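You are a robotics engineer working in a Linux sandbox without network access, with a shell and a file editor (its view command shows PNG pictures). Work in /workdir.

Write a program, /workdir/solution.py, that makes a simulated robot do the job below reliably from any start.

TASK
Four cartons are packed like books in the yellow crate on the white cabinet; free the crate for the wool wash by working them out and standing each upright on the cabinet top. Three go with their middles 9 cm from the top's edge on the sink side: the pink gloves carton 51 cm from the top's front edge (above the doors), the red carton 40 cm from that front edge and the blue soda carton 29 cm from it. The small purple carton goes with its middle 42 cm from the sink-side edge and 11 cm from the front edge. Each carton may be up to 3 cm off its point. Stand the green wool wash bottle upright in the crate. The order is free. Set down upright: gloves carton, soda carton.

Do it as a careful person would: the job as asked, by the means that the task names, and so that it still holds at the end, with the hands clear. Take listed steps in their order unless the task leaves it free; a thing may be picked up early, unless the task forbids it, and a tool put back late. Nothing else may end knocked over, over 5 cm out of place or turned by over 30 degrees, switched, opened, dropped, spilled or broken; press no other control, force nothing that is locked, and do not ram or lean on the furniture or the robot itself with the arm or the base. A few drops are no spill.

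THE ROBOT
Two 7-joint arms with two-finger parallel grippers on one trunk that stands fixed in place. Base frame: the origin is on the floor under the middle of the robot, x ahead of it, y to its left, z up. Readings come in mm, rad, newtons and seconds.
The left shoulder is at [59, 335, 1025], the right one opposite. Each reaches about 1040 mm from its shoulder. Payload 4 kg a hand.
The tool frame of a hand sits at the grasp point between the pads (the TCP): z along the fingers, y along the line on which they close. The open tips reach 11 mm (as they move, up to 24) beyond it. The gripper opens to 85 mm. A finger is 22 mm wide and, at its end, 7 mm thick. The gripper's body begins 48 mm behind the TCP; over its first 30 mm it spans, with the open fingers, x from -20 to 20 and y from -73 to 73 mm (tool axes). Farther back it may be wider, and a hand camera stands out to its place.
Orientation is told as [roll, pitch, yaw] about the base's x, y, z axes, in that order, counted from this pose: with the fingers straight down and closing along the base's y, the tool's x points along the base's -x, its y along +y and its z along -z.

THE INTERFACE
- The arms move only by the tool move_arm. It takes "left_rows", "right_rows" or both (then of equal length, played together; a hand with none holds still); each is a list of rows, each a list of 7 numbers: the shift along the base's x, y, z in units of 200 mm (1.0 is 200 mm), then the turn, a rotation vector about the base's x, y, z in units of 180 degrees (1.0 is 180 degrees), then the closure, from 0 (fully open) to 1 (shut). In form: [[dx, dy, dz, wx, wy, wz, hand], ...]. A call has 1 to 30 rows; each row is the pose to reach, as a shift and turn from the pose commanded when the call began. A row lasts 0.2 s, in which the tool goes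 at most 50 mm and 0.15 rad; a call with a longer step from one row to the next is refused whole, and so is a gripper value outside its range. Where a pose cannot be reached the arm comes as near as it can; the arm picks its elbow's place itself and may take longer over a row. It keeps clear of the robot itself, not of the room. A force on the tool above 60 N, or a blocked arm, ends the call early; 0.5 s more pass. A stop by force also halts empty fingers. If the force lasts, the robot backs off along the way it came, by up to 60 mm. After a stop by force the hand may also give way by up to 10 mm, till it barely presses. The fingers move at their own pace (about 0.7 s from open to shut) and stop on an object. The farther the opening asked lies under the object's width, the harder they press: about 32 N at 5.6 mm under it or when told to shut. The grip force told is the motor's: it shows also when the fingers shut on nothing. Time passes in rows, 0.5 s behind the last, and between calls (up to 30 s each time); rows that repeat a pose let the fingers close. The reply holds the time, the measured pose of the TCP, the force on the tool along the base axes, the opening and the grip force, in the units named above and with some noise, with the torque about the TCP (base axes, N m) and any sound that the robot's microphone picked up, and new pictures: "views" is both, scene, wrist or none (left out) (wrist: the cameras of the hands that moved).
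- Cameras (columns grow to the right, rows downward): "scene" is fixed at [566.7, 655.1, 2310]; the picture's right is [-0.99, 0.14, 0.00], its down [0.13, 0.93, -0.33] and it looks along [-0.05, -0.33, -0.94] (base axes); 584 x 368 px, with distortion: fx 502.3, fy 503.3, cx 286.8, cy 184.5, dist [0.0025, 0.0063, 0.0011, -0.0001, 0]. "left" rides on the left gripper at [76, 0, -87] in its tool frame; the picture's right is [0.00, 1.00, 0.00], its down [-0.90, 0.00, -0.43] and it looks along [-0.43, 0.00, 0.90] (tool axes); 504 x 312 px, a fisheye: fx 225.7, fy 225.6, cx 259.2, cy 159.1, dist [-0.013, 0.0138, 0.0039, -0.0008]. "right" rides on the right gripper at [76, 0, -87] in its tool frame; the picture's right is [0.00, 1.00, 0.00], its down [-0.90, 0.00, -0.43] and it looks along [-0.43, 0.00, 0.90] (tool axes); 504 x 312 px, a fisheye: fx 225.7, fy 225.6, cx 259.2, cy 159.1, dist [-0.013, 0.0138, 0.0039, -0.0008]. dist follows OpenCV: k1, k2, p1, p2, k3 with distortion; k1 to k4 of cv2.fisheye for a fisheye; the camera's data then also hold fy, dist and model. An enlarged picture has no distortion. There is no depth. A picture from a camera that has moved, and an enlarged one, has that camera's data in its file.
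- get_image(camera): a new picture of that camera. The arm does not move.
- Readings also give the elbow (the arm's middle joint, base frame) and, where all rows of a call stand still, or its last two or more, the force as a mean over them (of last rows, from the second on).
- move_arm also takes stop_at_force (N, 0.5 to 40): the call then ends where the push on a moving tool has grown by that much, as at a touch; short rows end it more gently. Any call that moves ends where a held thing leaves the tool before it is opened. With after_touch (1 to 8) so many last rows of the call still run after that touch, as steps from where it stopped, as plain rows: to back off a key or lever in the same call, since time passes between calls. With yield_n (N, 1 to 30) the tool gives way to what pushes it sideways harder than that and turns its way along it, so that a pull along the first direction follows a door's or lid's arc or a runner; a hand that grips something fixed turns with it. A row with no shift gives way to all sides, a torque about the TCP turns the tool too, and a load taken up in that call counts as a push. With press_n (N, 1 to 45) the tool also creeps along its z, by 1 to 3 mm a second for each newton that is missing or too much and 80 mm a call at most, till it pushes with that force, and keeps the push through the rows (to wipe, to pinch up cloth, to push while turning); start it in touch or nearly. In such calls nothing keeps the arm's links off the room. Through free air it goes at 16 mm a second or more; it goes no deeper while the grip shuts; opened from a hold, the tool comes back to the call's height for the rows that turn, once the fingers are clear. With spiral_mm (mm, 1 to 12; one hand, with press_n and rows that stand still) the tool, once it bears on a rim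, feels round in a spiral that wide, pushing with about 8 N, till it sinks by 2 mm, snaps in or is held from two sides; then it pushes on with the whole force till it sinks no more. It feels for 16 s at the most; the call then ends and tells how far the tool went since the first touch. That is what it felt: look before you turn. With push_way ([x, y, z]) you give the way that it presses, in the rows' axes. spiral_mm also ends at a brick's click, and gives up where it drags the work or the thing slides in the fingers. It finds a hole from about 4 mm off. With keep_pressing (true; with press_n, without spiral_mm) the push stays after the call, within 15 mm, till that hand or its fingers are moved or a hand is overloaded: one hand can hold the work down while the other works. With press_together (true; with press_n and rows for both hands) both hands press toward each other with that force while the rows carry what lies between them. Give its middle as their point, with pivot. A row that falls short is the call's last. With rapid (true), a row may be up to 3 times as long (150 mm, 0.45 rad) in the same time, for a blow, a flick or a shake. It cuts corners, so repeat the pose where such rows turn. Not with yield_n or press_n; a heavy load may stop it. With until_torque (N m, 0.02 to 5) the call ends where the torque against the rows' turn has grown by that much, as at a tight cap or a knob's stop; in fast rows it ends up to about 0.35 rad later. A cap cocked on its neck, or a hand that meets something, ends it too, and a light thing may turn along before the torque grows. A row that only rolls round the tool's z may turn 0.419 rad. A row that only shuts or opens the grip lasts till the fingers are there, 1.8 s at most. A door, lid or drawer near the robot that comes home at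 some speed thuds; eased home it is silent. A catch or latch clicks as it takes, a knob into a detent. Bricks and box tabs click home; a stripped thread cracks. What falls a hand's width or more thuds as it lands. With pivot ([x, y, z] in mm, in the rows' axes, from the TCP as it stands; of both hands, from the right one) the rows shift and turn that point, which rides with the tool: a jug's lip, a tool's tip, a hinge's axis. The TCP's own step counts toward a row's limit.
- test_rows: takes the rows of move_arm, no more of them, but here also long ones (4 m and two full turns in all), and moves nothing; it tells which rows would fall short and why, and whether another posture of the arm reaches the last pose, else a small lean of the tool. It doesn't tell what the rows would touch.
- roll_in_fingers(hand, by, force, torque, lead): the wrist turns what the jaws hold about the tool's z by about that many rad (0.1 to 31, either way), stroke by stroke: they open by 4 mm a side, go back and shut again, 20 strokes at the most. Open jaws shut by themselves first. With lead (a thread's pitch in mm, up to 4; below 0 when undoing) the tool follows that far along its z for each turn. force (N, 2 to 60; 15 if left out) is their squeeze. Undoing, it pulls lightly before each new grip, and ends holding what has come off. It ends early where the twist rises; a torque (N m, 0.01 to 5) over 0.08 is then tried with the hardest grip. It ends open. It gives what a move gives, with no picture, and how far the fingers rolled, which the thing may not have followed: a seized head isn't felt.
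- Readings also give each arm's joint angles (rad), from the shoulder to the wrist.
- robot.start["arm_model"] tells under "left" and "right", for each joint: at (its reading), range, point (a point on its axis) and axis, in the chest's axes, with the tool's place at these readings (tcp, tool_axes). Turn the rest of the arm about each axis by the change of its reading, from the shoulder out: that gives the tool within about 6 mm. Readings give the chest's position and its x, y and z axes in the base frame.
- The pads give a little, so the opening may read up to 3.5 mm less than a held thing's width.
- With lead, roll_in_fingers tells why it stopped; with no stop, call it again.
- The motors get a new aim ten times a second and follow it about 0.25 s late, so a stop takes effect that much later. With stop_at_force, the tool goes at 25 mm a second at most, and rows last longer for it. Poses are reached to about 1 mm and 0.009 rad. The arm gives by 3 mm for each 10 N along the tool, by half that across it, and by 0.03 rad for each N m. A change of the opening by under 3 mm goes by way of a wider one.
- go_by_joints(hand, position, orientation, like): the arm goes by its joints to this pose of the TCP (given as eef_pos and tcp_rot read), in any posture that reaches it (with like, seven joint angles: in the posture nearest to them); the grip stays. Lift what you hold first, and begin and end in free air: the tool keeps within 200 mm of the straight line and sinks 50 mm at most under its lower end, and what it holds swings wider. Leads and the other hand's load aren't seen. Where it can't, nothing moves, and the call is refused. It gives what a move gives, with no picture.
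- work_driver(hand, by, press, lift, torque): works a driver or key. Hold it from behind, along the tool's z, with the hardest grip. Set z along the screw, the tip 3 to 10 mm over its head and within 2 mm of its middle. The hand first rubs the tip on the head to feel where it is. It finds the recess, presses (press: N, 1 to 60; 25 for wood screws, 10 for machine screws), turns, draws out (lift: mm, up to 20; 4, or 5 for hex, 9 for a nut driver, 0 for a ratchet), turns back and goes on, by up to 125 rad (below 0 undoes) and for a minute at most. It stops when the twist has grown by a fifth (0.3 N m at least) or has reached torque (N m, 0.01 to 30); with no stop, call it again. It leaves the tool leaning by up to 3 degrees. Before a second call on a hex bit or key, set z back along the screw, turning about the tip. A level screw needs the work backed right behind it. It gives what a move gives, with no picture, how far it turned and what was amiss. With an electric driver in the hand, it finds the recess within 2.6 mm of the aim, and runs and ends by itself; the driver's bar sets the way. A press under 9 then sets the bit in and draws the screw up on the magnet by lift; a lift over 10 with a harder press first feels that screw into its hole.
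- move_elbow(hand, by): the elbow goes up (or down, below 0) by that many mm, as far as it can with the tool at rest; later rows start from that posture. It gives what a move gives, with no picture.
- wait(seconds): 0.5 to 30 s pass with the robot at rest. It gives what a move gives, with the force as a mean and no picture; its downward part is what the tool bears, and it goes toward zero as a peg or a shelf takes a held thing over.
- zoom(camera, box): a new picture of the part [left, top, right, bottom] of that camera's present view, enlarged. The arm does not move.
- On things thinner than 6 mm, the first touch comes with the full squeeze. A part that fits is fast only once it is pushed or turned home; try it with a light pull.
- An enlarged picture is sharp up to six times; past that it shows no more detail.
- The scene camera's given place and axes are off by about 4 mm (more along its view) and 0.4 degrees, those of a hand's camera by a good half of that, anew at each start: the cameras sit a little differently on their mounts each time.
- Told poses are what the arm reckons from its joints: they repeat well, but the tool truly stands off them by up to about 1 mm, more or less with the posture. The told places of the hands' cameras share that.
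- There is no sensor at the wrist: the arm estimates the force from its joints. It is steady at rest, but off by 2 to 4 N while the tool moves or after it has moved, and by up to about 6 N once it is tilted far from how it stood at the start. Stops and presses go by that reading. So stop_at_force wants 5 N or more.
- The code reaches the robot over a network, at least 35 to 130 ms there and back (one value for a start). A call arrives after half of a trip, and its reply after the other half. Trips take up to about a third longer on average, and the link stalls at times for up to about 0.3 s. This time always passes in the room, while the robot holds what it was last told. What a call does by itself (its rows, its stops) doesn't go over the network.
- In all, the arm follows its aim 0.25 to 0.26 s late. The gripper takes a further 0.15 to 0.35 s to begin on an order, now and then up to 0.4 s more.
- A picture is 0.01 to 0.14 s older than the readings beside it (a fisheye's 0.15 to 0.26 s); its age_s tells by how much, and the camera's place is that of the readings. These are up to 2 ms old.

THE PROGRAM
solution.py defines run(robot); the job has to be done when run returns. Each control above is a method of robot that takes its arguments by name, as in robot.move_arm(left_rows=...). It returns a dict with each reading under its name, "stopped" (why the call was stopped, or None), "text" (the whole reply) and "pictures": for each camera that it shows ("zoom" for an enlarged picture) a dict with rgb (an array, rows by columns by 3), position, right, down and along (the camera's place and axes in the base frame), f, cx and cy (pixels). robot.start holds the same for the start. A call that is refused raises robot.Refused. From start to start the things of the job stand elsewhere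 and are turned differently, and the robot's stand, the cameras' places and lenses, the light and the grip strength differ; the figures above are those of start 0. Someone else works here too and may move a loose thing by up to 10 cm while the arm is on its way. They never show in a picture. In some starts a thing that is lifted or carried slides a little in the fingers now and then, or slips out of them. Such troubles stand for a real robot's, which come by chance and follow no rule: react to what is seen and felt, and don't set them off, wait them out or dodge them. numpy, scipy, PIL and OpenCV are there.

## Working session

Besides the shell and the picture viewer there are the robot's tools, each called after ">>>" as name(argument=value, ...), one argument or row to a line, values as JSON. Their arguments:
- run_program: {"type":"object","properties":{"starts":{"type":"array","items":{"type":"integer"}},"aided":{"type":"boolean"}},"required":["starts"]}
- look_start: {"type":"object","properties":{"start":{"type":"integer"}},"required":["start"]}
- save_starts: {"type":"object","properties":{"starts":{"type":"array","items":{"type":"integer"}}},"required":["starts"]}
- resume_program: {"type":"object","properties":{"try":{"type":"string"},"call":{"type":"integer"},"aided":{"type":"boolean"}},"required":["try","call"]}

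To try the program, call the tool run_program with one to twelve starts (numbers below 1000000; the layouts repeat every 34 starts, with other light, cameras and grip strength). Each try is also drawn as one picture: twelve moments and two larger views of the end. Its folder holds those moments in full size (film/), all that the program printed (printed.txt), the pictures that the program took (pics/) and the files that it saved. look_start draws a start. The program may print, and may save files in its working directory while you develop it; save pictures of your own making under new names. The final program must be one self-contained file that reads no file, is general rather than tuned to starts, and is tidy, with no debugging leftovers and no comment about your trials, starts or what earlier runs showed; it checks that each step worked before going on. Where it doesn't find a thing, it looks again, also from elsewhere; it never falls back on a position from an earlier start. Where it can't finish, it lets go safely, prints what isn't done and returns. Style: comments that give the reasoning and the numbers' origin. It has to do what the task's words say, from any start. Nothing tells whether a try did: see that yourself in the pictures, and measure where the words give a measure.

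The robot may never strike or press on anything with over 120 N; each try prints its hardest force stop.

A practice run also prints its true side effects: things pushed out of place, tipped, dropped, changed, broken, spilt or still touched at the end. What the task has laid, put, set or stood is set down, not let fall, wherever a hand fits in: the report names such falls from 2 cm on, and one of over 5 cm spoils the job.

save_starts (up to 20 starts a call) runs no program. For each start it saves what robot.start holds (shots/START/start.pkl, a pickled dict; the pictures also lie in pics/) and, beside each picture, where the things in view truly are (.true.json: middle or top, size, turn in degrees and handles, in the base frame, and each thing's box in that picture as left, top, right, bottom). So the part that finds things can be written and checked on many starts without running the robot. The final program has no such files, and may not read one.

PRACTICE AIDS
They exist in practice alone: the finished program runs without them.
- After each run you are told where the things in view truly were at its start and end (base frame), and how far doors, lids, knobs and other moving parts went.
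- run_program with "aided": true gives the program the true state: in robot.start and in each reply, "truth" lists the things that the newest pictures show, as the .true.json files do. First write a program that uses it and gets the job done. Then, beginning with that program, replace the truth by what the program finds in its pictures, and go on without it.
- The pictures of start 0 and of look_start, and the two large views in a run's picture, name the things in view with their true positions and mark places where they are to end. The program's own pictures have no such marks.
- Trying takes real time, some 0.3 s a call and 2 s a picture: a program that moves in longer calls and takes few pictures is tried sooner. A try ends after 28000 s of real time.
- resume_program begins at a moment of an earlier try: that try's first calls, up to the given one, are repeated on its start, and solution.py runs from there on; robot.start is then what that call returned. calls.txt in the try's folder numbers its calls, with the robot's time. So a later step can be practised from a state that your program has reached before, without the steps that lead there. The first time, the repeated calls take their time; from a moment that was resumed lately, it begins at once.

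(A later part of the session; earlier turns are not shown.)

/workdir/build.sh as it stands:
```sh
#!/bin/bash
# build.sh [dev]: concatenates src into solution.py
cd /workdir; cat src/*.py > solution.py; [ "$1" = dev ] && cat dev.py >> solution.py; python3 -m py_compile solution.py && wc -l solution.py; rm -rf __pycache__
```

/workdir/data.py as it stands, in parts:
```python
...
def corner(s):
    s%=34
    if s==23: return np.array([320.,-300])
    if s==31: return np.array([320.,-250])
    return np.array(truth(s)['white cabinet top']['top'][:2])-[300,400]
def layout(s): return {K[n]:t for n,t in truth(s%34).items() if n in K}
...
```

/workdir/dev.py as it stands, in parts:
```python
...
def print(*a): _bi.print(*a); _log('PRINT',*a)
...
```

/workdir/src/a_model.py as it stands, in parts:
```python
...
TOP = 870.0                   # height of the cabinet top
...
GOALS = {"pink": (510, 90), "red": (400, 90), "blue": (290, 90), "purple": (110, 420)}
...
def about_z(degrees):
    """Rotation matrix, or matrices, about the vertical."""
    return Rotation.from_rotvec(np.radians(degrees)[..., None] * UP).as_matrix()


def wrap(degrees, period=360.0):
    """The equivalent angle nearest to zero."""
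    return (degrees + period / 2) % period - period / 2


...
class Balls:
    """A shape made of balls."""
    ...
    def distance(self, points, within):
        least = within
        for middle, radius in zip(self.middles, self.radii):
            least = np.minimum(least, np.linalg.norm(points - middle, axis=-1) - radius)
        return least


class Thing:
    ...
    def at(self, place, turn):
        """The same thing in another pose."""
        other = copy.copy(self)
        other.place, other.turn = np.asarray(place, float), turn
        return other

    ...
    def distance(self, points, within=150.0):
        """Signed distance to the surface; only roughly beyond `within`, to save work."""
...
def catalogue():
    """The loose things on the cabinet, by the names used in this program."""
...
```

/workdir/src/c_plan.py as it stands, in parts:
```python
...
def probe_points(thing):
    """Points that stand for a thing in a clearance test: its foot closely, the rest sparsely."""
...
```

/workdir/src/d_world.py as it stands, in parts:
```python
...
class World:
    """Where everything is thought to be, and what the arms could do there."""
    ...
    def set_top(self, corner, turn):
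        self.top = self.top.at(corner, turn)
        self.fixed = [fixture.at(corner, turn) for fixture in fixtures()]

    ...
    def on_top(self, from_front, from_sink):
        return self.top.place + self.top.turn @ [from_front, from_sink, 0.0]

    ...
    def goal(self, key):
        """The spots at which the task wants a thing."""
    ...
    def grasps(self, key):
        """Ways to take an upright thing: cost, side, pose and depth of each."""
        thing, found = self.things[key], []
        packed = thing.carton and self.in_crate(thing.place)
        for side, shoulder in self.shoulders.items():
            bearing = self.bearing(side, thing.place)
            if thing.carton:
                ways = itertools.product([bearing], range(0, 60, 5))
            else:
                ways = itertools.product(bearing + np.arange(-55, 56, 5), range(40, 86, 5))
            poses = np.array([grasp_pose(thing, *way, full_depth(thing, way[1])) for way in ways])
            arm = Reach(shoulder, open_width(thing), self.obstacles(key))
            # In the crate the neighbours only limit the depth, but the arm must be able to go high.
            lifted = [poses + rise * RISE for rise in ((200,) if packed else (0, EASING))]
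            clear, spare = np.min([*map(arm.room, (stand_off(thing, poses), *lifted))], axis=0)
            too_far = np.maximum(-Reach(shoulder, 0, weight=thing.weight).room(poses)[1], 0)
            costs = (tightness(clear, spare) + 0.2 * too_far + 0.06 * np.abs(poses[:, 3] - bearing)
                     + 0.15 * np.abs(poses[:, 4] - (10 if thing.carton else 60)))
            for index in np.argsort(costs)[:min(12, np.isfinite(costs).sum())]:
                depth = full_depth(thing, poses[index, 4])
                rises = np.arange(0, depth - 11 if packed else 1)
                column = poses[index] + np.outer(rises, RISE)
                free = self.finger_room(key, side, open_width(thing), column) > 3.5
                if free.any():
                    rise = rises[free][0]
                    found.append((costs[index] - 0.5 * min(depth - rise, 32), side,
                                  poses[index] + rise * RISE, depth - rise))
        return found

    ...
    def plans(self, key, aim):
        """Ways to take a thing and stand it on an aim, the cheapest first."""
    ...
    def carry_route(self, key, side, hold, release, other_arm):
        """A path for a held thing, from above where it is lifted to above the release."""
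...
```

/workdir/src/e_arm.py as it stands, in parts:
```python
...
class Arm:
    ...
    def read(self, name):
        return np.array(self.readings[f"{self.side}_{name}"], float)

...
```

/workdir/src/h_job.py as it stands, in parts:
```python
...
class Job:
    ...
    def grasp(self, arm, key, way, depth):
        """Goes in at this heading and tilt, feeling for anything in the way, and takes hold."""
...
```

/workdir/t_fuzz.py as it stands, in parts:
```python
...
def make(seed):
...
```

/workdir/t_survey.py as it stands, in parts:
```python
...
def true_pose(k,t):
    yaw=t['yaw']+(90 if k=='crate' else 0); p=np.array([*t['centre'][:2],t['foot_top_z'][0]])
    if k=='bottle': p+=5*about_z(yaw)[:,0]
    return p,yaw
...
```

```bash
cd /workdir && cat /tmp/fz0.txt /tmp/fz1.txt | sed 's/ l q.*(/ (/' | cut -c1-150
```

```text
seed 0 corner [ 370. -250.] crate [120. 171.] bottle [541. 397.] 109 : Trouble: no clear way to move the wool wash bottle.
EXC ValueError('zero-size array to reduction operation maximum which has no identity')
seed 1 corner [ 370. -150.] crate [120. 255.] bottle [423. 270.] 149 : 15 31s 231s botR pinR bluLL redR purL botR [] (103, 'ammonia', 'r', 'redR')
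seed 2 corner [ 320. -300.] crate [ 84. 170.] bottle [363. 231.] 118 : 27 27s 196s pinR bluRR redR purR botR [] (102, 'ammonia', 'r', 'bluRR')
seed 3 corner [ 320. -300.] crate [103. 170.] bottle [419. 160.] 175 : 26 34s 218s botR pinR bluRR redR purR botR [] (102, 'ammonia', 'r', 'botR')
seed 4 corner [420. -50.] crate [ 83. 170.] bottle [493. 258.] 144 : 24 26s 195s pinLL bluLL redL purL botL [] (24, 'ammonia', 'l', 'redL')
seed 5 corner [ 420. -350.] crate [120. 196.] bottle [361. 173.] 180 : 21 30s 221s botR pinRR bluRR redRR purR botR [] (103, 'tap', 'r', 'redRR')
seed 6 corner [ 370. -250.] crate [120. 204.] bottle [361. 214.] 153 : 14 24s 186s pinR bluRR redR purR botR [] (102, 'tap', 'r', 'redR')
seed 7 corner [ 370. -200.] crate [ 89. 170.] bottle [543. 367.] 84 : 32 24s 196s pinR bluRR redR purR botR [] (12, 'partiti', 'r', 'botR')
seed 8 corner [ 320. -300.] crate [120. 241.] bottle [438. 188.] 86 : 24 32s 214s botR pinR bluRR redR purR botR [] (102, 'shelf', 'r', 'redR')
seed 9 corner [420.  50.] crate [120. 240.] bottle [464. 177.] 1 : 13 26s 222s botL pinLL bluLL redL purL botL [] (23, 'ammonia', 'l', 'redL')
seed 10 corner [ 420. -300.] crate [ 86. 170.] bottle [471. 195.] 124 : 25 26s 194s pinRR bluRR redRR purR botR [] (102, 'ammonia', 'r', 'purR')
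seed 11 corner [ 320. -150.] crate [120. 173.] bottle [415. 196.] 142 : 4 32s 226s botR pinR bluLL redR purL botR [] (102, 'ammonia', 'l', 'bluLL')
seed 12 corner [320.  50.] crate [120. 186.] bottle [432. 220.] 121 : 19 32s 225s botL pinL bluLL redL purL botL [] (65, 'ammonia', 'l', 'redL')
seed 13 corner [420. -50.] crate [ 90. 170.] bottle [472. 190.] 147 : 29 26s 209s pinRR bluLL redR purL botL [] (77, 'ammonia', 'l', 'botL')
seed 14 corner [ 420. -200.] crate [114. 170.] bottle [518. 281.] 103 : 4 24s 195s pinRR bluRR redRR purR botR [] (49, 'blue so', 'r', 'botR')
seed 15 corner [ 370. -200.] crate [120. 174.] bottle [484. 198.] 129 : 30 27s 194s pinR bluLL redR purR botR [] (78, 'ammonia', 'l', 'bluLL')
seed 16 corner [370. -50.] crate [120. 201.] bottle [496. 166.] 157 : 17 31s 220s botL pinLL bluLL redL purL botL [] (24, 'ammonia', 'l', 'redL')
seed 17 corner [ 420. -300.] crate [120. 203.] bottle [401. 260.] 77 : 24 24s 194s pinRR bluRR redR purR botR [] (102, 'tap', 'r', 'redR')
seed 18 corner [ 320. -300.] crate [120. 177.] bottle [486. 284.] 22 : 29 25s 196s pinR bluRR redR purR botR [] (63, 'wall bo', 'r', 'botR')
seed 19 corner [ 370. -250.] crate [120. 175.] bottle [477. 241.] 165 : 18 25s 191s pinR bluRR redR purR botR [] (102, 'shelf', 'r', 'redR')
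seed 100 corner [ 420. -300.] crate [120. 174.] bottle [442. 244.] 155 : 25 24s 193s pinRR bluRR redR purR botR [] (102, 'tap', 'r', 'redR')
seed 101 corner [ 420. -200.] crate [104. 170.] bottle [442. 252.] 117 : 9 26s 194s pinRR bluRR redRR purR botR [] (103, 'ammonia', 'r', 'purR')
seed 102 corner [ 320. -250.] crate [ 92. 170.] bottle [511. 281.] 160 : 14 29s 193s pinR bluRR redR purR botR [] (102, 'ammonia', 'r', 'pinR')
seed 103 corner [ 320. -350.] crate [120. 247.] bottle [505. 342.] 79 : 17 28s 193s pinR bluRR redR purR botR [] (102, 'ammonia', 'r', 'botR')
seed 104 corner [ 420. -250.] crate [120. 181.] bottle [436. 229.] 144 : 22 25s 194s pinRR bluRR redRR purR botR [] (103, 'tap', 'r', 'redRR')
seed 105 corner [370.  50.] crate [120. 216.] bottle [443. 214.] 159 : 8 29s 219s botL pinL bluLL redL purL botL [] (30, 'ammonia', 'l', 'redL')
seed 106 corner [ 420. -250.] crate [120. 212.] bottle [395. 244.] 10 : 17 25s 189s pinRR bluRR redRR purR botR [] (102, 'ammonia', 'r', 'purR')
seed 107 corner [370.  50.] crate [120. 236.] bottle [465. 180.] 75 : 3 28s 223s botL pinL bluLL redL purL botL [] (44, 'ammonia', 'l', 'redL')
seed 108 corner [420.  50.] crate [120. 202.] bottle [406. 180.] 86 : 0 35s 272s botL botL botL pinLL bluLL redL purL botL [] (41, 'ammonia', 'l', 're
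seed 109 corner [ 370. -250.] crate [ 93. 170.] bottle [491. 211.] 27 : 17 26s 188s pinR bluRR redR purR botR [] (102, 'ammonia', 'r', 'botR')
seed 110 corner [ 420. -200.] crate [100. 170.] bottle [515. 185.] 80 : 19 29s 196s pinRR bluRR redR purR botR [] (103, 'ammonia', 'r', 'botR')
seed 111 corner [ 320. -200.] crate [120. 229.] bottle [530. 188.] 144 : 15 25s 202s pinR bluLL redR purL botL [] (51, 'ammonia', 'l', 'botL')
seed 112 corner [ 320. -150.] crate [ 81. 170.] bottle [412. 241.] 130 : 6 26s 202s pinR bluLL redR purL botR [] (102, 'ammonia', 'l', 'bluLL')
seed 113 corner [ 320. -150.] crate [120. 225.] bottle [390. 172.] 128 : 9 30s 220s botR pinR bluLL redL purL botR [] (28, 'ammonia', 'l', 'redL')
seed 114 corner [370. -50.] crate [120. 233.] bottle [493. 328.] 78 : 5 23s 196s pinLL bluLL redL purL botL [] (45, 'ammonia', 'l', 'redL')
seed 115 corner [ 370. -300.] crate [120. 244.] bottle [350. 191.] 113 : 20 26s 192s pinR bluRR redR purR botL [] (102, 'wool wa', 'r', 'pinR')
seed 116 corner [ 320. -250.] crate [118. 170.] bottle [479. 241.] 90 : 7 26s 191s pinR bluRR redR purR botR [] (102, 'ammonia', 'r', 'purR')
seed 117 corner [ 420. -300.] crate [120. 202.] bottle [471. 239.] 126 : 4 25s 192s pinRR bluRR redR purR botR [] (102, 'tap', 'r', 'redR')
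seed 118 corner [ 420. -200.] crate [120. 189.] bottle [475. 170.] 121 : 12 30s 219s botR pinRR bluRR redRR purR botR [] (103, 'pink gl', 'r', 'botR')
seed 119 corner [ 420. -200.] crate [ 86. 170.] bottle [528. 166.] 101 : 13 33s 223s botR pinRR bluRR redRR purR botR [] (103, 'ammonia', 'r', 'purR')
```

```bash
cd /workdir && cat > t_hard.py <<'E'
import sys; a=sys.argv[1:]; sys.argv=['x','[]']
exec(open('t_fuzz.py').read())
SH={'left':np.array([59.,335,1025]),'right':np.array([59.,-335,1025])}
def world(c,T):
    W=World(SH); W.set_top(c,np.eye(3)); W.things.update(T)
    for k,y in (('pink',12),('red',66),('blue',66),('purple',20)): W.things[k]=W.things[k].at(W.on_top(*GOALS[k]),about_z(y))
    return W
far=Balls(np.array([[0,0,3000.]]),10)
def solve(W):
    g=W.grasps('bottle'); P=W.plans('bottle',W.goal('bottle'))
    for i,p in enumerate(P[:12]):
        r=W.carry_route('bottle',p.side,p.grasp,p.release,far)
        if r is not None: return 'ok %d/%d/%d %s %d/%d top %d'%(len(g),len(P),i,p.side[0],p.grasp[3],p.grasp[4],r[:,2].max()-p.grasp[2])
    return 'FAIL grasps %d plans %d'%(len(g),len(P))
if __name__=='__main__':
  n,c,T=make(0)
  for cx,cy in eval(a[0]):
    d=np.array([cx,cy,TOP])-c; T2={k:t.at(t.place+d,t.turn) for k,t in T.items()}; t=time.time()
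    print(cx,cy,solve(world(c+d,T2)),'%.0fs'%(time.time()-t),flush=True)
E
OMP_NUM_THREADS=1 python3 t_hard.py "[(x,y) for x in (320,370) for y in (-350,-300,-250,-200,-150,-50,50)]"
```

```text
320 -350 FAIL grasps 0 plans 0 0s
320 -300 FAIL grasps 0 plans 0 0s
320 -250 FAIL grasps 0 plans 0 0s
320 -200 FAIL grasps 0 plans 0 0s
320 -150 FAIL grasps 0 plans 0 0s
320 -50 FAIL grasps 0 plans 0 0s
320 50 FAIL grasps 0 plans 0 0s
370 -350 FAIL grasps 0 plans 0 0s
370 -300 FAIL grasps 0 plans 0 0s
370 -250 FAIL grasps 0 plans 0 0s
370 -200 FAIL grasps 0 plans 0 0s
370 -150 FAIL grasps 0 plans 0 0s
370 -50 FAIL grasps 0 plans 0 0s
370 50 FAIL grasps 0 plans 0 0s
```

```bash
cd /workdir && cat > t_hard2.py <<'E'
import sys; b=sys.argv[1:]; sys.argv=['x']
__name__='m'; exec(open('t_hard.py').read())
def real(n):
    T=catalogue(); c=np.append(data.corner(n),TOP)
    for k,t in data.layout(n).items(): p,y=true_pose(k,t); T[k]=T[k].at(p,about_z(wrap(y,180)))
    return c,T
if b[0]=='real':
  for n in range(34):
    c,T=real(n); d=T['bottle'].place-T['jug'].place; pts=probe_points(T['bottle'])
    if d[1]>-170: print(n,c[:2],'bottle uv',(T['bottle'].place-c)[:2].round(),'from jug',d[:2].round(),'gap %.0f'%T['jug'].distance(pts).min(),solve(world(c,T)))
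else:
  for n in eval(b[0]):
    c,T=real(n); print(n,c[:2],'jug uv',(T['jug'].place-c)[:2].round(),'; rows u, columns dv from jug',list(range(-120,121,20)))
    for u in (490,510,530,550,570):
        row=''
        for dv in range(-120,121,20):
            T['bottle']=T['bottle'].at([c[0]+u,T['jug'].place[1]+dv,TOP],about_z(90.)); pts=probe_points(T['bottle'])
            if min(T[k].distance(pts).min() for k in('jug','ammonia'))<10: row+='  . '; continue
            r=solve(world(c,T)); row+='  '+(r.split()[2] if r[0]=='o' else 'G' if 'grasps 0' in r else 'P' if 'plans 0' in r else 'C')+' '
        print(u,row,flush=True)
E
export OMP_NUM_THREADS=1; python3 t_hard2.py "[32,33]" > /tmp/h1.txt 2>&1 & python3 t_hard2.py real; python3 t_hard2.py "[0]"; wait; cat /tmp/h1.txt
```

```text
7 [ 370. -200.] bottle uv [572. 306.] from jug [217. -97.] gap 98 ok 24/24/0 l 0/55 top 154
10 [ 420. -200.] bottle uv [534. 293.] from jug [ 146. -154.] gap 67 ok 24/24/0 l 9/70 top 138
11 [ 370. -300.] bottle uv [577. 357.] from jug [ 189. -103.] gap 74 ok 13/13/0 r 28/75 top 148
14 [ 320. -150.] bottle uv [560. 305.] from jug [190. -98.] gap 64 ok 24/24/0 l 22/60 top 231
15 [ 370. -300.] bottle uv [568. 320.] from jug [202. -83.] gap 71 ok 12/12/0 r 31/70 top 145
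16 [ 370. -250.] bottle uv [537. 349.] from jug [187. -54.] gap 47 ok 12/12/0 r 57/85 top 226
21 [ 320. -300.] bottle uv [578. 292.] from jug [ 190. -161.] gap 113 ok 24/24/0 l -17/60 top 149
22 [ 370. -200.] bottle uv [526. 260.] from jug [ 170. -143.] gap 78 ok 24/24/0 l 6/60 top 218
23 [ 320. -300.] bottle uv [549. 287.] from jug [ 205. -116.] gap 102 ok 24/24/0 r 16/65 top 246
32 [320.  50.] bottle uv [564. 407.] from jug [176. -20.] gap 44 ok 5/5/0 l 38/45 top 217
33 [ 320. -350.] bottle uv [576. 357.] from jug [188. -85.] gap 68 ok 12/12/0 r 27/60 top 145
0 [ 320. -250.] jug uv [388. 482.] ; rows u, columns dv from jug [-120, -100, -80, -60, -40, -20, 0, 20, 40, 60, 80, 100, 120]
490   r   .   .   .   .   .   .   .   .   .   l   l   l 
510   r   r   .   .   .   .   .   .   .   l   l   l   l 
530   r   r   r   G   G   G   G   G   l   l   l   l   l 
550   l   l   r   r   G   G   l   l   l   l   l   l   l 
570   l   l   l   r   l   l   l   l   l   l   l   l   l 
32 [320.  50.] jug uv [388. 427.] ; rows u, columns dv from jug [-120, -100, -80, -60, -40, -20, 0, 20, 40, 60, 80, 100, 120]
490   l   .   .   .   .   .   .   .   .   .   l   l   l 
510   l   l   .   .   .   .   .   .   .   G   l   l   l 
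530   l   l   l   G   G   G   G   G   G   l   l   l   l 
550   l   l   l   l   C   G   G   G   l   l   l   l   l 
570   l   l   l   l   l   l   C   l   l   l   l   l   l 
33 [ 320. -350.] jug uv [388. 442.] ; rows u, columns dv from jug [-120, -100, -80, -60, -40, -20, 0, 20, 40, 60, 80, 100, 120]
490   r   .   .   .   .   .   .   .   .   .   l   l   l 
510   r   r   .   .   .   .   .   .   .   l   l   l   l 
530   r   r   r   r   G   G   G   l   l   l   l   l   l 
550   r   r   r   r   r   G   l   l   l   l   l   l   l 
570   r   r   r   r   r   r   l   l   l   l   l   l   l 
```

```bash
cd /workdir && cp src/d_world.py /tmp/d_world.bak && sed -i 's/bearing + np.arange(-55, 56, 5), range(40, 86, 5)/bearing + np.arange(-80, 81, 5), range(30, 91, 5)/' src/d_world.py && export OMP_NUM_THREADS=1; python3 t_hard2.py "[32,33]" > /tmp/h1.txt 2>&1 & python3 t_hard2.py real; python3 t_hard2.py "[0]"; wait; cat /tmp/h1.txt
```

```text
7 [ 370. -200.] bottle uv [572. 306.] from jug [217. -97.] gap 98 ok 24/24/0 l 0/55 top 154
10 [ 420. -200.] bottle uv [534. 293.] from jug [ 146. -154.] gap 67 ok 24/24/0 l 9/70 top 138
11 [ 370. -300.] bottle uv [577. 357.] from jug [ 189. -103.] gap 74 ok 14/14/0 r 28/75 top 148
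14 [ 320. -150.] bottle uv [560. 305.] from jug [190. -98.] gap 64 ok 24/24/0 l 22/60 top 231
15 [ 370. -300.] bottle uv [568. 320.] from jug [202. -83.] gap 71 ok 12/12/0 r 31/70 top 145
16 [ 370. -250.] bottle uv [537. 349.] from jug [187. -54.] gap 47 ok 12/12/0 r 57/90 top 226
21 [ 320. -300.] bottle uv [578. 292.] from jug [ 190. -161.] gap 113 ok 24/24/0 l -17/60 top 149
22 [ 370. -200.] bottle uv [526. 260.] from jug [ 170. -143.] gap 78 ok 24/24/0 l 6/60 top 218
23 [ 320. -300.] bottle uv [549. 287.] from jug [ 205. -116.] gap 102 ok 24/24/0 r 16/65 top 246
32 [320.  50.] bottle uv [564. 407.] from jug [176. -20.] gap 44 ok 5/5/0 l 38/45 top 217
33 [ 320. -350.] bottle uv [576. 357.] from jug [188. -85.] gap 68 ok 12/12/0 r 27/60 top 145
0 [ 320. -250.] jug uv [388. 482.] ; rows u, columns dv from jug [-120, -100, -80, -60, -40, -20, 0, 20, 40, 60, 80, 100, 120]
490   r   .   .   .   .   .   .   .   .   .   l   l   l 
510   r   r   .   .   .   .   .   .   .   l   l   l   l 
530   r   r   r   G   G   G   G   l   l   l   l   l   l 
550   l   l   r   r   G   G   l   l   l   l   l   l   l 
570   l   l   l   r   l   l   l   l   l   l   l   l   l 
32 [320.  50.] jug uv [388. 427.] ; rows u, columns dv from jug [-120, -100, -80, -60, -40, -20, 0, 20, 40, 60, 80, 100, 120]
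490   l   .   .   .   .   .   .   .   .   .   l   l   l 
510   l   l   .   .   .   .   .   .   .   G   l   l   l 
530   l   l   l   l   G   G   G   G   G   l   l   l   l 
550   l   l   l   l   l   G   G   G   l   l   l   l   l 
570   l   l   l   l   l   l   C   l   l   l   l   l   l 
33 [ 320. -350.] jug uv [388. 442.] ; rows u, columns dv from jug [-120, -100, -80, -60, -40, -20, 0, 20, 40, 60, 80, 100, 120]
490   r   .   .   .   .   .   .   .   .   .   l   l   l 
510   r   r   .   .   .   .   .   .   .   l   l   l   l 
530   r   r   r   r   G   G   G   l   l   l   l   l   l 
550   r   r   r   r   r   G   l   l   l   l   l   l   l 
570   r   r   r   r   r   r   l   l   l   l   l   l   l 
```

```bash
cd /workdir && cp /tmp/d_world.bak src/d_world.py && ./build.sh && awk 'length>100{print FILENAME": "FNR}' solution.py; python3 -m pyflakes solution.py 2>&1 | head; grep -n "open(\|truth\|pickle\|start [0-9]\|trial\b" solution.py; cp -r src /tmp/src_021
```

```text
1628 solution.py
python3.13: No module named pyflakes
903:        trial = copy.copy(self)
904:        trial.things = dict(self.things)
906:            plans = trial.plans(key, trial.goal(key))
911:            thing = trial.things[key] = carried(trial.things[key], grasp, release)
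```

>>> run_program(
  starts=[240,241,242,243,244,245,246,247,248,249,250,251],
)

```text
start 240: the program ran to its end; ended at 255 s after 156 calls; force stops 0; side effects: none; picture: runs/021_start240/film.png
truly, at the start (base frame, mm): gloves box middle [440.0, -12.0, 964.0], turned 0.0 degrees; white cabinet top top [620.0, 150.0, 870.0], turned -90.0 degrees; colour catcher box middle [440.0, 32.0, 949.0], turned 0.0 degrees; washing soda box middle [440.0, 84.0, 959.0], turned 0.0 degrees; moth sachet box middle [440.0, -56.0, 944.0], turned 0.0 degrees; wool wash bottle middle [797.0, 51.0, 993.0], turned 75.0 degrees; ammonia bottle cap middle [632.0, 134.0, 1179.0], turned -49.0 degrees; ammonia bottle middle [632.0, 134.0, 1028.0], turned -49.0 degrees; can crate middle [440.0, -1.0, 915.0], turned -90.0 degrees; bleach jug middle [708.0, 232.0, 1053.0], turned -35.0 degrees; bleach jug cap middle [707.0, 233.0, 1227.0], turned -35.0 degrees; wool wash bottle cap middle [798.0, 56.0, 1128.0], turned 75.0 degrees
truly, at the end (base frame, mm): gloves box middle [824.0, -157.0, 960.0], turned 13.0 degrees; white cabinet top top [620.0, 150.0, 870.0], turned -90.0 degrees; colour catcher box middle [715.0, -163.0, 945.0], turned 65.0 degrees; washing soda box middle [605.0, -156.0, 955.0], turned 68.0 degrees; moth sachet box middle [430.0, 182.0, 940.0], turned -4.0 degrees; wool wash bottle middle [444.0, -4.0, 997.0], turned 91.0 degrees; ammonia bottle cap middle [632.0, 134.0, 1179.0], turned -49.0 degrees; bleach jug cap middle [707.0, 233.0, 1227.0], turned -35.0 degrees; wool wash bottle cap middle [444.0, 1.0, 1132.0], turned 91.0 degrees
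truly, parts that move: hot tap turns from 0 (shut) to 120 (open) degrees: 0 at the start, 0 to 0 on the way, 0 at the end; gas cock turns from 90 (shut) to 0 (open) degrees: -0 at the start, -0 to -0 on the way, -0 at the end; washer wall switch turns from -7 (shut) to 7 (open) degrees: 7 at the start, 7 to 7 on the way, 7 at the end; cold tap turns from 0 (shut) to 120 (open) degrees: 0 at the start, 0 to 0 on the way, 0 at the end
Done: the cartons stand at their points and the wool wash in the crate.

start 241: the program ran to its end; ended at 362 s after 229 calls; force stops 0; side effects: gloves box tipped; gloves box was dropped, not set down; picture: runs/021_start241/film.png
truly, at the start (base frame, mm): gloves box middle [440.0, -64.0, 964.0], turned 0.0 degrees; white cabinet top top [620.0, 150.0, 870.0], turned -90.0 degrees; colour catcher box middle [440.0, -20.0, 949.0], turned 0.0 degrees; washing soda box middle [440.0, 32.0, 959.0], turned 0.0 degrees; moth sachet box middle [440.0, -108.0, 944.0], turned 0.0 degrees; wool wash bottle middle [823.0, -58.0, 993.0], turned 123.0 degrees; ammonia bottle cap middle [632.0, 82.0, 1179.0], turned -49.0 degrees; ammonia bottle middle [632.0, 82.0, 1028.0], turned -49.0 degrees; can crate middle [440.0, -53.0, 915.0], turned -90.0 degrees; bleach jug cap middle [707.0, 181.0, 1227.0], turned -35.0 degrees; bleach jug middle [708.0, 180.0, 1053.0], turned -35.0 degrees; wool wash bottle cap middle [821.0, -54.0, 1128.0], turned 123.0 degrees
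truly, at the end (base frame, mm): gloves box middle [846.0, -149.0, 920.0], turned -143.0 degrees; white cabinet top top [620.0, 150.0, 870.0], turned -90.0 degrees; colour catcher box middle [728.0, -164.0, 945.0], turned 65.0 degrees; washing soda box middle [616.0, -154.0, 955.0], turned 68.0 degrees; moth sachet box middle [429.0, 175.0, 940.0], turned 54.0 degrees; wool wash bottle middle [448.0, -57.0, 997.0], turned 148.0 degrees; bleach jug cap middle [707.0, 181.0, 1227.0], turned -35.0 degrees; wool wash bottle cap middle [444.0, -55.0, 1132.0], turned 148.0 degrees; ammonia bottle cap middle [632.0, 82.0, 1179.0], turned -49.0 degrees
truly, parts that move: hot tap turns from 0 (shut) to 120 (open) degrees: 0 at the start, 0 to 0 on the way, 0 at the end; gas cock turns from 90 (shut) to 0 (open) degrees: -0 at the start, -0 to -0 on the way, -0 at the end; cold tap turns from 0 (shut) to 120 (open) degrees: 0 at the start, 0 to 0 on the way, 0 at the end; washer wall switch turns from -7 (shut) to 7 (open) degrees: 7 at the start, 7 to 7 on the way, 7 at the end
Trouble: the pink gloves carton slipped out of the fingers.
Done: the cartons stand at their points and the wool wash in the crate.

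start 242: the program ran to its end; ended at 262 s after 152 calls; force stops 0; side effects: none; picture: runs/021_start242/film.png
truly, at the start (base frame, mm): gloves box middle [440.0, -55.0, 964.0], turned 0.0 degrees; white cabinet top top [620.0, 150.0, 870.0], turned -90.0 degrees; colour catcher box middle [440.0, -11.0, 949.0], turned 0.0 degrees; washing soda box middle [476.0, 55.0, 959.0], turned 0.0 degrees; moth sachet box middle [440.0, -99.0, 944.0], turned 0.0 degrees; wool wash bottle middle [873.0, -72.0, 993.0], turned -8.0 degrees; ammonia bottle cap middle [632.0, 91.0, 1179.0], turned -49.0 degrees; ammonia bottle middle [632.0, 91.0, 1028.0], turned -49.0 degrees; can crate middle [440.0, -43.0, 915.0], turned -90.0 degrees; bleach jug cap middle [707.0, 190.0, 1227.0], turned -35.0 degrees; bleach jug middle [708.0, 189.0, 1053.0], turned -35.0 degrees
truly, at the end (base frame, mm): gloves box middle [827.0, -163.0, 960.0], turned 13.0 degrees; white cabinet top top [620.0, 150.0, 870.0], turned -90.0 degrees; colour catcher box middle [725.0, -156.0, 945.0], turned 65.0 degrees; washing soda box middle [609.0, -157.0, 955.0], turned 68.0 degrees; moth sachet box middle [429.0, 173.0, 940.0], turned 54.0 degrees; wool wash bottle middle [438.0, -41.0, 997.0], turned -9.0 degrees; can crate top [440.0, -43.0, 874.0], turned -90.0 degrees; bleach jug cap middle [707.0, 190.0, 1227.0], turned -35.0 degrees; ammonia bottle cap middle [632.0, 91.0, 1179.0], turned -49.0 degrees
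truly, parts that move: hot tap turns from 0 (shut) to 120 (open) degrees: 0 at the start, 0 to 0 on the way, 0 at the end; gas cock turns from 90 (shut) to 0 (open) degrees: -0 at the start, -0 to -0 on the way, -0 at the end; washer wall switch turns from -7 (shut) to 7 (open) degrees: 7 at the start, 7 to 7 on the way, 7 at the end; cold tap turns from 0 (shut) to 120 (open) degrees: 0 at the start, 0 to 0 on the way, 0 at the end
Done: the cartons stand at their points and the wool wash in the crate.

start 243: the program ran to its end; ended at 248 s after 155 calls; force stops 0; side effects: none; picture: runs/021_start243/film.png
truly, at the start (base frame, mm): gloves box middle [490.0, -20.0, 964.0], turned 0.0 degrees; white cabinet top top [670.0, 150.0, 870.0], turned -90.0 degrees; colour catcher box middle [490.0, 24.0, 949.0], turned 0.0 degrees; washing soda box middle [490.0, 76.0, 959.0], turned 0.0 degrees; moth sachet box middle [490.0, -64.0, 944.0], turned 0.0 degrees; wool wash bottle middle [758.0, -19.0, 993.0], turned -107.0 degrees; can crate middle [490.0, -9.0, 915.0], turned -90.0 degrees; ammonia bottle cap middle [682.0, 126.0, 1179.0], turned -49.0 degrees; wool wash bottle cap middle [757.0, -23.0, 1128.0], turned -107.0 degrees; ammonia bottle middle [682.0, 126.0, 1028.0], turned -49.0 degrees; bleach jug cap middle [757.0, 225.0, 1227.0], turned -35.0 degrees; bleach jug middle [758.0, 224.0, 1053.0], turned -35.0 degrees
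truly, at the end (base frame, mm): gloves box middle [878.0, -158.0, 960.0], turned 12.0 degrees; white cabinet top top [670.0, 150.0, 870.0], turned -90.0 degrees; colour catcher box middle [776.0, -159.0, 945.0], turned 64.0 degrees; washing soda box middle [660.0, -158.0, 955.0], turned 67.0 degrees; moth sachet box middle [482.0, 181.0, 940.0], turned -11.0 degrees; wool wash bottle middle [492.0, -1.0, 997.0], turned -93.0 degrees; wool wash bottle cap middle [492.0, -6.0, 1132.0], turned -93.0 degrees; ammonia bottle cap middle [682.0, 126.0, 1179.0], turned -49.0 degrees
truly, parts that move: hot tap turns from 0 (shut) to 120 (open) degrees: 0 at the start, 0 to 0 on the way, 0 at the end; gas cock turns from 90 (shut) to 0 (open) degrees: -0 at the start, -0 to -0 on the way, -0 at the end; washer wall switch turns from -7 (shut) to 7 (open) degrees: 7 at the start, 7 to 7 on the way, 7 at the end; cold tap turns from 0 (shut) to 120 (open) degrees: 0 at the start, 0 to 0 on the way, 0 at the end
Done: the cartons stand at their points and the wool wash in the crate.

start 244: the program ran to its end; ended at 277 s after 176 calls; force stops 0; side effects: none; picture: runs/021_start244/film.png
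truly, at the start (base frame, mm): gloves box middle [409.0, -91.0, 964.0], turned 0.0 degrees; white cabinet top top [620.0, 150.0, 870.0], turned -90.0 degrees; colour catcher box middle [409.0, -47.0, 949.0], turned 0.0 degrees; washing soda box middle [450.0, 15.0, 959.0], turned 0.0 degrees; moth sachet box middle [409.0, -135.0, 944.0], turned 0.0 degrees; wool wash bottle middle [773.0, -79.0, 993.0], turned 2.0 degrees; ammonia bottle cap middle [601.0, 55.0, 1179.0], turned -49.0 degrees; ammonia bottle middle [601.0, 55.0, 1028.0], turned -49.0 degrees; bleach jug middle [677.0, 153.0, 1053.0], turned -35.0 degrees; can crate middle [410.0, -80.0, 915.0], turned -90.0 degrees; wool wash bottle cap middle [778.0, -79.0, 1128.0], turned 2.0 degrees
truly, at the end (base frame, mm): gloves box middle [829.0, -156.0, 960.0], turned 13.0 degrees; colour catcher box middle [728.0, -158.0, 945.0], turned 65.0 degrees; washing soda box middle [611.0, -160.0, 955.0], turned 68.0 degrees; moth sachet box middle [429.0, 173.0, 940.0], turned 54.0 degrees; wool wash bottle middle [408.0, -75.0, 997.0], turned 18.0 degrees; bleach jug cap middle [676.0, 154.0, 1227.0], turned -35.0 degrees; wool wash bottle cap middle [412.0, -73.0, 1132.0], turned 18.0 degrees; ammonia bottle cap middle [601.0, 55.0, 1179.0], turned -49.0 degrees
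truly, parts that move: gas cock turns from 90 (shut) to 0 (open) degrees: -0 at the start, -0 to -0 on the way, -0 at the end; hot tap turns from 0 (shut) to 120 (open) degrees: 0 at the start, 0 to 0 on the way, 0 at the end; washer wall switch turns from -7 (shut) to 7 (open) degrees: 7 at the start, 7 to 7 on the way, 7 at the end; cold tap turns from 0 (shut) to 120 (open) degrees: 0 at the start, 0 to 0 on the way, 0 at the end
Done: the cartons stand at their points and the wool wash in the crate.

start 245: the program ran to its end; ended at 312 s after 200 calls; force stops 0; side effects: none; picture: runs/021_start245/film.png
truly, at the start (base frame, mm): gloves box middle [457.0, -41.0, 964.0], turned 0.0 degrees; white cabinet top top [670.0, 200.0, 870.0], turned -90.0 degrees; colour catcher box middle [457.0, 3.0, 949.0], turned 0.0 degrees; washing soda box middle [457.0, 55.0, 959.0], turned 0.0 degrees; moth sachet box middle [457.0, -85.0, 944.0], turned 0.0 degrees; wool wash bottle middle [946.0, 109.0, 993.0], turned -141.0 degrees; can crate middle [457.0, -30.0, 915.0], turned -90.0 degrees; ammonia bottle cap middle [649.0, 105.0, 1179.0], turned -49.0 degrees; ammonia bottle middle [649.0, 105.0, 1028.0], turned -49.0 degrees; bleach jug cap middle [724.0, 204.0, 1227.0], turned -35.0 degrees; bleach jug middle [725.0, 203.0, 1053.0], turned -35.0 degrees
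truly, at the end (base frame, mm): gloves box middle [881.0, -109.0, 960.0], turned 15.0 degrees; colour catcher box middle [778.0, -112.0, 945.0], turned 68.0 degrees; washing soda box middle [661.0, -114.0, 955.0], turned 60.0 degrees; moth sachet box middle [480.0, 216.0, 940.0], turned 53.0 degrees; wool wash bottle middle [463.0, -29.0, 997.0], turned 176.0 degrees; wool wash bottle cap middle [458.0, -29.0, 1132.0], turned 176.0 degrees
truly, parts that move: hot tap turns from 0 (shut) to 120 (open) degrees: 0 at the start, 0 to 0 on the way, 0 at the end; gas cock turns from 90 (shut) to 0 (open) degrees: -0 at the start, -0 to -0 on the way, -0 at the end; washer wall switch turns from -7 (shut) to 7 (open) degrees: 7 at the start, 7 to 7 on the way, 7 at the end; cold tap turns from 0 (shut) to 120 (open) degrees: 0 at the start, 0 to 0 on the way, 0 at the end
Trouble: the pink gloves carton has slid in the fingers.
Trouble: the red carton slipped out of the fingers.
Done: the cartons stand at their points and the wool wash in the crate.

start 246: the program ran to its end; ended at 256 s after 151 calls; force stops 0; side effects: none; picture: runs/021_start246/film.png
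truly, at the start (base frame, mm): gloves box middle [490.0, -88.0, 964.0], turned 0.0 degrees; white cabinet top top [670.0, 100.0, 870.0], turned -90.0 degrees; colour catcher box middle [490.0, -44.0, 949.0], turned 0.0 degrees; washing soda box middle [457.0, 21.0, 959.0], turned 0.0 degrees; moth sachet box middle [490.0, -132.0, 944.0], turned 0.0 degrees; wool wash bottle middle [831.0, -79.0, 993.0], turned 122.0 degrees; ammonia bottle cap middle [682.0, 58.0, 1179.0], turned -49.0 degrees; can crate middle [490.0, -77.0, 915.0], turned -90.0 degrees; ammonia bottle middle [682.0, 58.0, 1028.0], turned -49.0 degrees; bleach jug cap middle [757.0, 157.0, 1227.0], turned -35.0 degrees; bleach jug middle [758.0, 156.0, 1053.0], turned -35.0 degrees
truly, at the end (base frame, mm): gloves box middle [877.0, -210.0, 960.0], turned 9.0 degrees; white cabinet top top [670.0, 100.0, 870.0], turned -90.0 degrees; colour catcher box middle [770.0, -212.0, 945.0], turned 71.0 degrees; washing soda box middle [660.0, -208.0, 955.0], turned 62.0 degrees; moth sachet box middle [478.0, 123.0, 940.0], turned 28.0 degrees; wool wash bottle middle [497.0, -77.0, 997.0], turned 134.0 degrees; can crate top [490.0, -77.0, 874.0], turned -90.0 degrees
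truly, parts that move: gas cock turns from 90 (shut) to 0 (open) degrees: -0 at the start, -0 to -0 on the way, -0 at the end; hot tap turns from 0 (shut) to 120 (open) degrees: 0 at the start, 0 to 0 on the way, 0 at the end; washer wall switch turns from -7 (shut) to 7 (open) degrees: 7 at the start, 7 to 7 on the way, 7 at the end; cold tap turns from 0 (shut) to 120 (open) degrees: 0 at the start, 0 to 0 on the way, 0 at the end
Done: the cartons stand at their points and the wool wash in the crate.

start 247: the program ran to its end; ended at 241 s after 148 calls; force stops 0; side effects: none; picture: runs/021_start247/film.png
truly, at the start (base frame, mm): gloves box middle [440.0, -36.0, 964.0], turned 0.0 degrees; white cabinet top top [620.0, 150.0, 870.0], turned -90.0 degrees; colour catcher box middle [440.0, 8.0, 949.0], turned 0.0 degrees; washing soda box middle [440.0, 60.0, 959.0], turned 0.0 degrees; moth sachet box middle [440.0, -80.0, 944.0], turned 0.0 degrees; wool wash bottle middle [754.0, -38.0, 993.0], turned 5.0 degrees; ammonia bottle cap middle [632.0, 110.0, 1179.0], turned -49.0 degrees; ammonia bottle middle [632.0, 110.0, 1028.0], turned -49.0 degrees; bleach jug cap middle [707.0, 209.0, 1227.0], turned -35.0 degrees; can crate middle [440.0, -25.0, 915.0], turned -90.0 degrees; bleach jug middle [708.0, 208.0, 1053.0], turned -35.0 degrees; wool wash bottle cap middle [759.0, -38.0, 1128.0], turned 5.0 degrees
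truly, at the end (base frame, mm): gloves box middle [824.0, -156.0, 960.0], turned 13.0 degrees; white cabinet top top [620.0, 150.0, 870.0], turned -90.0 degrees; colour catcher box middle [716.0, -166.0, 945.0], turned 65.0 degrees; washing soda box middle [607.0, -158.0, 955.0], turned 68.0 degrees; moth sachet box middle [426.0, 173.0, 940.0], turned 14.0 degrees; wool wash bottle middle [434.0, -23.0, 997.0], turned 19.0 degrees; bleach jug cap middle [707.0, 209.0, 1227.0], turned -35.0 degrees; ammonia bottle cap middle [632.0, 110.0, 1179.0], turned -49.0 degrees; wool wash bottle cap middle [439.0, -22.0, 1132.0], turned 19.0 degrees
truly, parts that move: hot tap turns from 0 (shut) to 120 (open) degrees: 0 at the start, 0 to 0 on the way, 0 at the end; gas cock turns from 90 (shut) to 0 (open) degrees: -0 at the start, -0 to -0 on the way, -0 at the end; washer wall switch turns from -7 (shut) to 7 (open) degrees: 7 at the start, 7 to 7 on the way, 7 at the end; cold tap turns from 0 (shut) to 120 (open) degrees: 0 at the start, 0 to 0 on the way, 0 at the end
Trouble: the pink gloves carton slipped out of the fingers.
Done: the cartons stand at their points and the wool wash in the crate.

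start 248: the program ran to its end; ended at 286 s after 177 calls; force stops 0; side effects: none; picture: runs/021_start248/film.png
truly, at the start (base frame, mm): gloves box middle [540.0, 3.0, 964.0], turned 0.0 degrees; white cabinet top top [720.0, 200.0, 870.0], turned -90.0 degrees; colour catcher box middle [540.0, 47.0, 949.0], turned 0.0 degrees; washing soda box middle [573.0, 108.0, 959.0], turned 0.0 degrees; moth sachet box middle [540.0, -41.0, 944.0], turned 0.0 degrees; wool wash bottle middle [949.0, 93.0, 993.0], turned 4.0 degrees; can crate middle [540.0, 14.0, 915.0], turned -90.0 degrees; ammonia bottle cap middle [732.0, 149.0, 1179.0], turned -49.0 degrees; ammonia bottle middle [732.0, 149.0, 1028.0], turned -49.0 degrees; bleach jug middle [808.0, 247.0, 1053.0], turned -35.0 degrees; bleach jug cap middle [807.0, 248.0, 1227.0], turned -35.0 degrees
truly, at the end (base frame, mm): gloves box middle [928.0, -104.0, 960.0], turned 15.0 degrees; white cabinet top top [720.0, 200.0, 870.0], turned -90.0 degrees; colour catcher box middle [824.0, -102.0, 945.0], turned 57.0 degrees; washing soda box middle [708.0, -102.0, 955.0], turned 70.0 degrees; moth sachet box middle [527.0, 226.0, 940.0], turned 51.0 degrees; wool wash bottle middle [539.0, 21.0, 997.0], turned 13.0 degrees
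truly, parts that move: gas cock turns from 90 (shut) to 0 (open) degrees: -0 at the start, -0 to -0 on the way, -0 at the end; hot tap turns from 0 (shut) to 120 (open) degrees: 0 at the start, 0 to 0 on the way, 0 at the end; washer wall switch turns from -7 (shut) to 7 (open) degrees: 7 at the start, 7 to 7 on the way, 7 at the end
Trouble: the wool wash bottle slipped out of the fingers.
Done: the cartons stand at their points and the wool wash in the crate.

start 249: the program ran to its end; ended at 265 s after 155 calls; force stops 0; side effects: none; picture: runs/021_start249/film.png
truly, at the start (base frame, mm): gloves box middle [490.0, -84.0, 964.0], turned 0.0 degrees; white cabinet top top [670.0, 100.0, 870.0], turned -90.0 degrees; colour catcher box middle [490.0, -40.0, 949.0], turned 0.0 degrees; washing soda box middle [512.0, 23.0, 959.0], turned 0.0 degrees; moth sachet box middle [490.0, -128.0, 944.0], turned 0.0 degrees; wool wash bottle middle [947.0, 63.0, 993.0], turned -88.0 degrees; ammonia bottle cap middle [682.0, 62.0, 1179.0], turned -49.0 degrees; can crate middle [490.0, -73.0, 915.0], turned -90.0 degrees; ammonia bottle middle [682.0, 62.0, 1028.0], turned -49.0 degrees; bleach jug middle [758.0, 160.0, 1053.0], turned -35.0 degrees; bleach jug cap middle [757.0, 161.0, 1227.0], turned -35.0 degrees
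truly, at the end (base frame, mm): gloves box middle [880.0, -205.0, 960.0], turned 9.0 degrees; white cabinet top top [670.0, 100.0, 870.0], turned -90.0 degrees; colour catcher box middle [771.0, -209.0, 945.0], turned 70.0 degrees; washing soda box middle [662.0, -204.0, 955.0], turned 62.0 degrees; moth sachet box middle [480.0, 125.0, 940.0], turned 18.0 degrees; wool wash bottle middle [497.0, -67.0, 997.0], turned -108.0 degrees
truly, parts that move: hot tap turns from 0 (shut) to 120 (open) degrees: 0 at the start, 0 to 0 on the way, 0 at the end; gas cock turns from 90 (shut) to 0 (open) degrees: -0 at the start, -0 to -0 on the way, -0 at the end; washer wall switch turns from -7 (shut) to 7 (open) degrees: 7 at the start, 7 to 7 on the way, 7 at the end; cold tap turns from 0 (shut) to 120 (open) degrees: 0 at the start, 0 to 0 on the way, 0 at the end
Done: the cartons stand at their points and the wool wash in the crate.

start 250: the program ran to its end; ended at 272 s after 175 calls; force stops 0; side effects: none; picture: runs/021_start250/film.png
truly, at the start (base frame, mm): gloves box middle [414.0, -91.0, 964.0], turned 0.0 degrees; white cabinet top top [620.0, 150.0, 870.0], turned -90.0 degrees; colour catcher box middle [414.0, -47.0, 949.0], turned 0.0 degrees; washing soda box middle [389.0, 14.0, 959.0], turned 0.0 degrees; moth sachet box middle [414.0, -135.0, 944.0], turned 0.0 degrees; wool wash bottle middle [708.0, -18.0, 993.0], turned -35.0 degrees; ammonia bottle cap middle [606.0, 55.0, 1179.0], turned -49.0 degrees; ammonia bottle middle [606.0, 55.0, 1028.0], turned -49.0 degrees; bleach jug middle [682.0, 153.0, 1053.0], turned -35.0 degrees; bleach jug cap middle [681.0, 154.0, 1227.0], turned -35.0 degrees;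 can crate middle [414.0, -80.0, 915.0], turned -90.0 degrees; wool wash bottle cap middle [712.0, -20.0, 1128.0], turned -35.0 degrees
truly, at the end (base frame, mm): gloves box middle [829.0, -159.0, 960.0], turned 12.0 degrees; colour catcher box middle [726.0, -158.0, 945.0], turned 64.0 degrees; washing soda box middle [608.0, -161.0, 955.0], turned 68.0 degrees; moth sachet box middle [425.0, 170.0, 940.0], turned 54.0 degrees; wool wash bottle middle [412.0, -76.0, 997.0], turned -66.0 degrees; wool wash bottle cap middle [414.0, -80.0, 1132.0], turned -66.0 degrees; bleach jug cap middle [681.0, 154.0, 1227.0], turned -35.0 degrees; ammonia bottle cap middle [606.0, 55.0, 1179.0], turned -49.0 degrees
truly, parts that move: hot tap turns from 0 (shut) to 120 (open) degrees: 0 at the start, 0 to 0 on the way, 0 at the end; gas cock turns from 90 (shut) to 0 (open) degrees: -0 at the start, -0 to -0 on the way, -0 at the end; washer wall switch turns from -7 (shut) to 7 (open) degrees: 7 at the start, 7 to 7 on the way, 7 at the end; cold tap turns from 0 (shut) to 120 (open) degrees: 0 at the start, 0 to 0 on the way, 0 at the end
Trouble: the pink gloves carton slipped out of the fingers.
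Done: the cartons stand at their points and the wool wash in the crate.

start 251: the program ran to its end; ended at 260 s after 159 calls; force stops 0; side effects: wool wash tipped; gloves box tipped; wool wash was dropped, not set down; picture: runs/021_start251/film.png
truly, at the start (base frame, mm): gloves box middle [440.0, -33.0, 964.0], turned 0.0 degrees; white cabinet top top [620.0, 150.0, 870.0], turned -90.0 degrees; colour catcher box middle [440.0, 11.0, 949.0], turned 0.0 degrees; washing soda box middle [445.0, 71.0, 959.0], turned 0.0 degrees; moth sachet box middle [440.0, -77.0, 944.0], turned 0.0 degrees; wool wash bottle middle [681.0, -19.0, 993.0], turned -175.0 degrees; can crate middle [440.0, -22.0, 915.0], turned -90.0 degrees; ammonia bottle cap middle [632.0, 113.0, 1179.0], turned -49.0 degrees; wool wash bottle cap middle [676.0, -19.0, 1128.0], turned -175.0 degrees; ammonia bottle middle [632.0, 113.0, 1028.0], turned -49.0 degrees; bleach jug cap middle [707.0, 212.0, 1227.0], turned -35.0 degrees; bleach jug middle [708.0, 211.0, 1053.0], turned -35.0 degrees
truly, at the end (base frame, mm): gloves box middle [736.0, -518.0, 640.0], turned -9.0 degrees; white cabinet top top [620.0, 150.0, 870.0], turned -90.0 degrees; colour catcher box middle [721.0, -163.0, 945.0], turned 65.0 degrees; washing soda box middle [610.0, -155.0, 955.0], turned 68.0 degrees; moth sachet box middle [429.0, 175.0, 940.0], turned 24.0 degrees; wool wash bottle middle [871.0, -69.0, 904.0], turned 20.0 degrees; can crate top [440.0, -22.0, 874.0], turned -90.0 degrees; ammonia bottle cap middle [632.0, 113.0, 1179.0], turned -49.0 degrees; bleach jug cap middle [707.0, 212.0, 1227.0], turned -35.0 degrees; ammonia bottle middle [632.0, 113.0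, 1028.0], turned -49.0 degrees; bleach jug middle [708.0, 211.0, 1053.0], turned -35.0 degrees
truly, parts that move: gas cock turns from 90 (shut) to 0 (open) degrees: -0 at the start, -0 to -0 on the way, -0 at the end; hot tap turns from 0 (shut) to 120 (open) degrees: 0 at the start, 0 to 0 on the way, 0 at the end; washer wall switch turns from -7 (shut) to 7 (open) degrees: 7 at the start, 7 to 7 on the way, 7 at the end; cold tap turns from 0 (shut) to 120 (open) degrees: 0 at the start, 0 to 0 on the way, 0 at the end
Trouble: the wool wash bottle is not seen standing near its last place.
Stopped: the wool wash bottle is not seen standing anywhere.
Not done: wool wash bottle.
```

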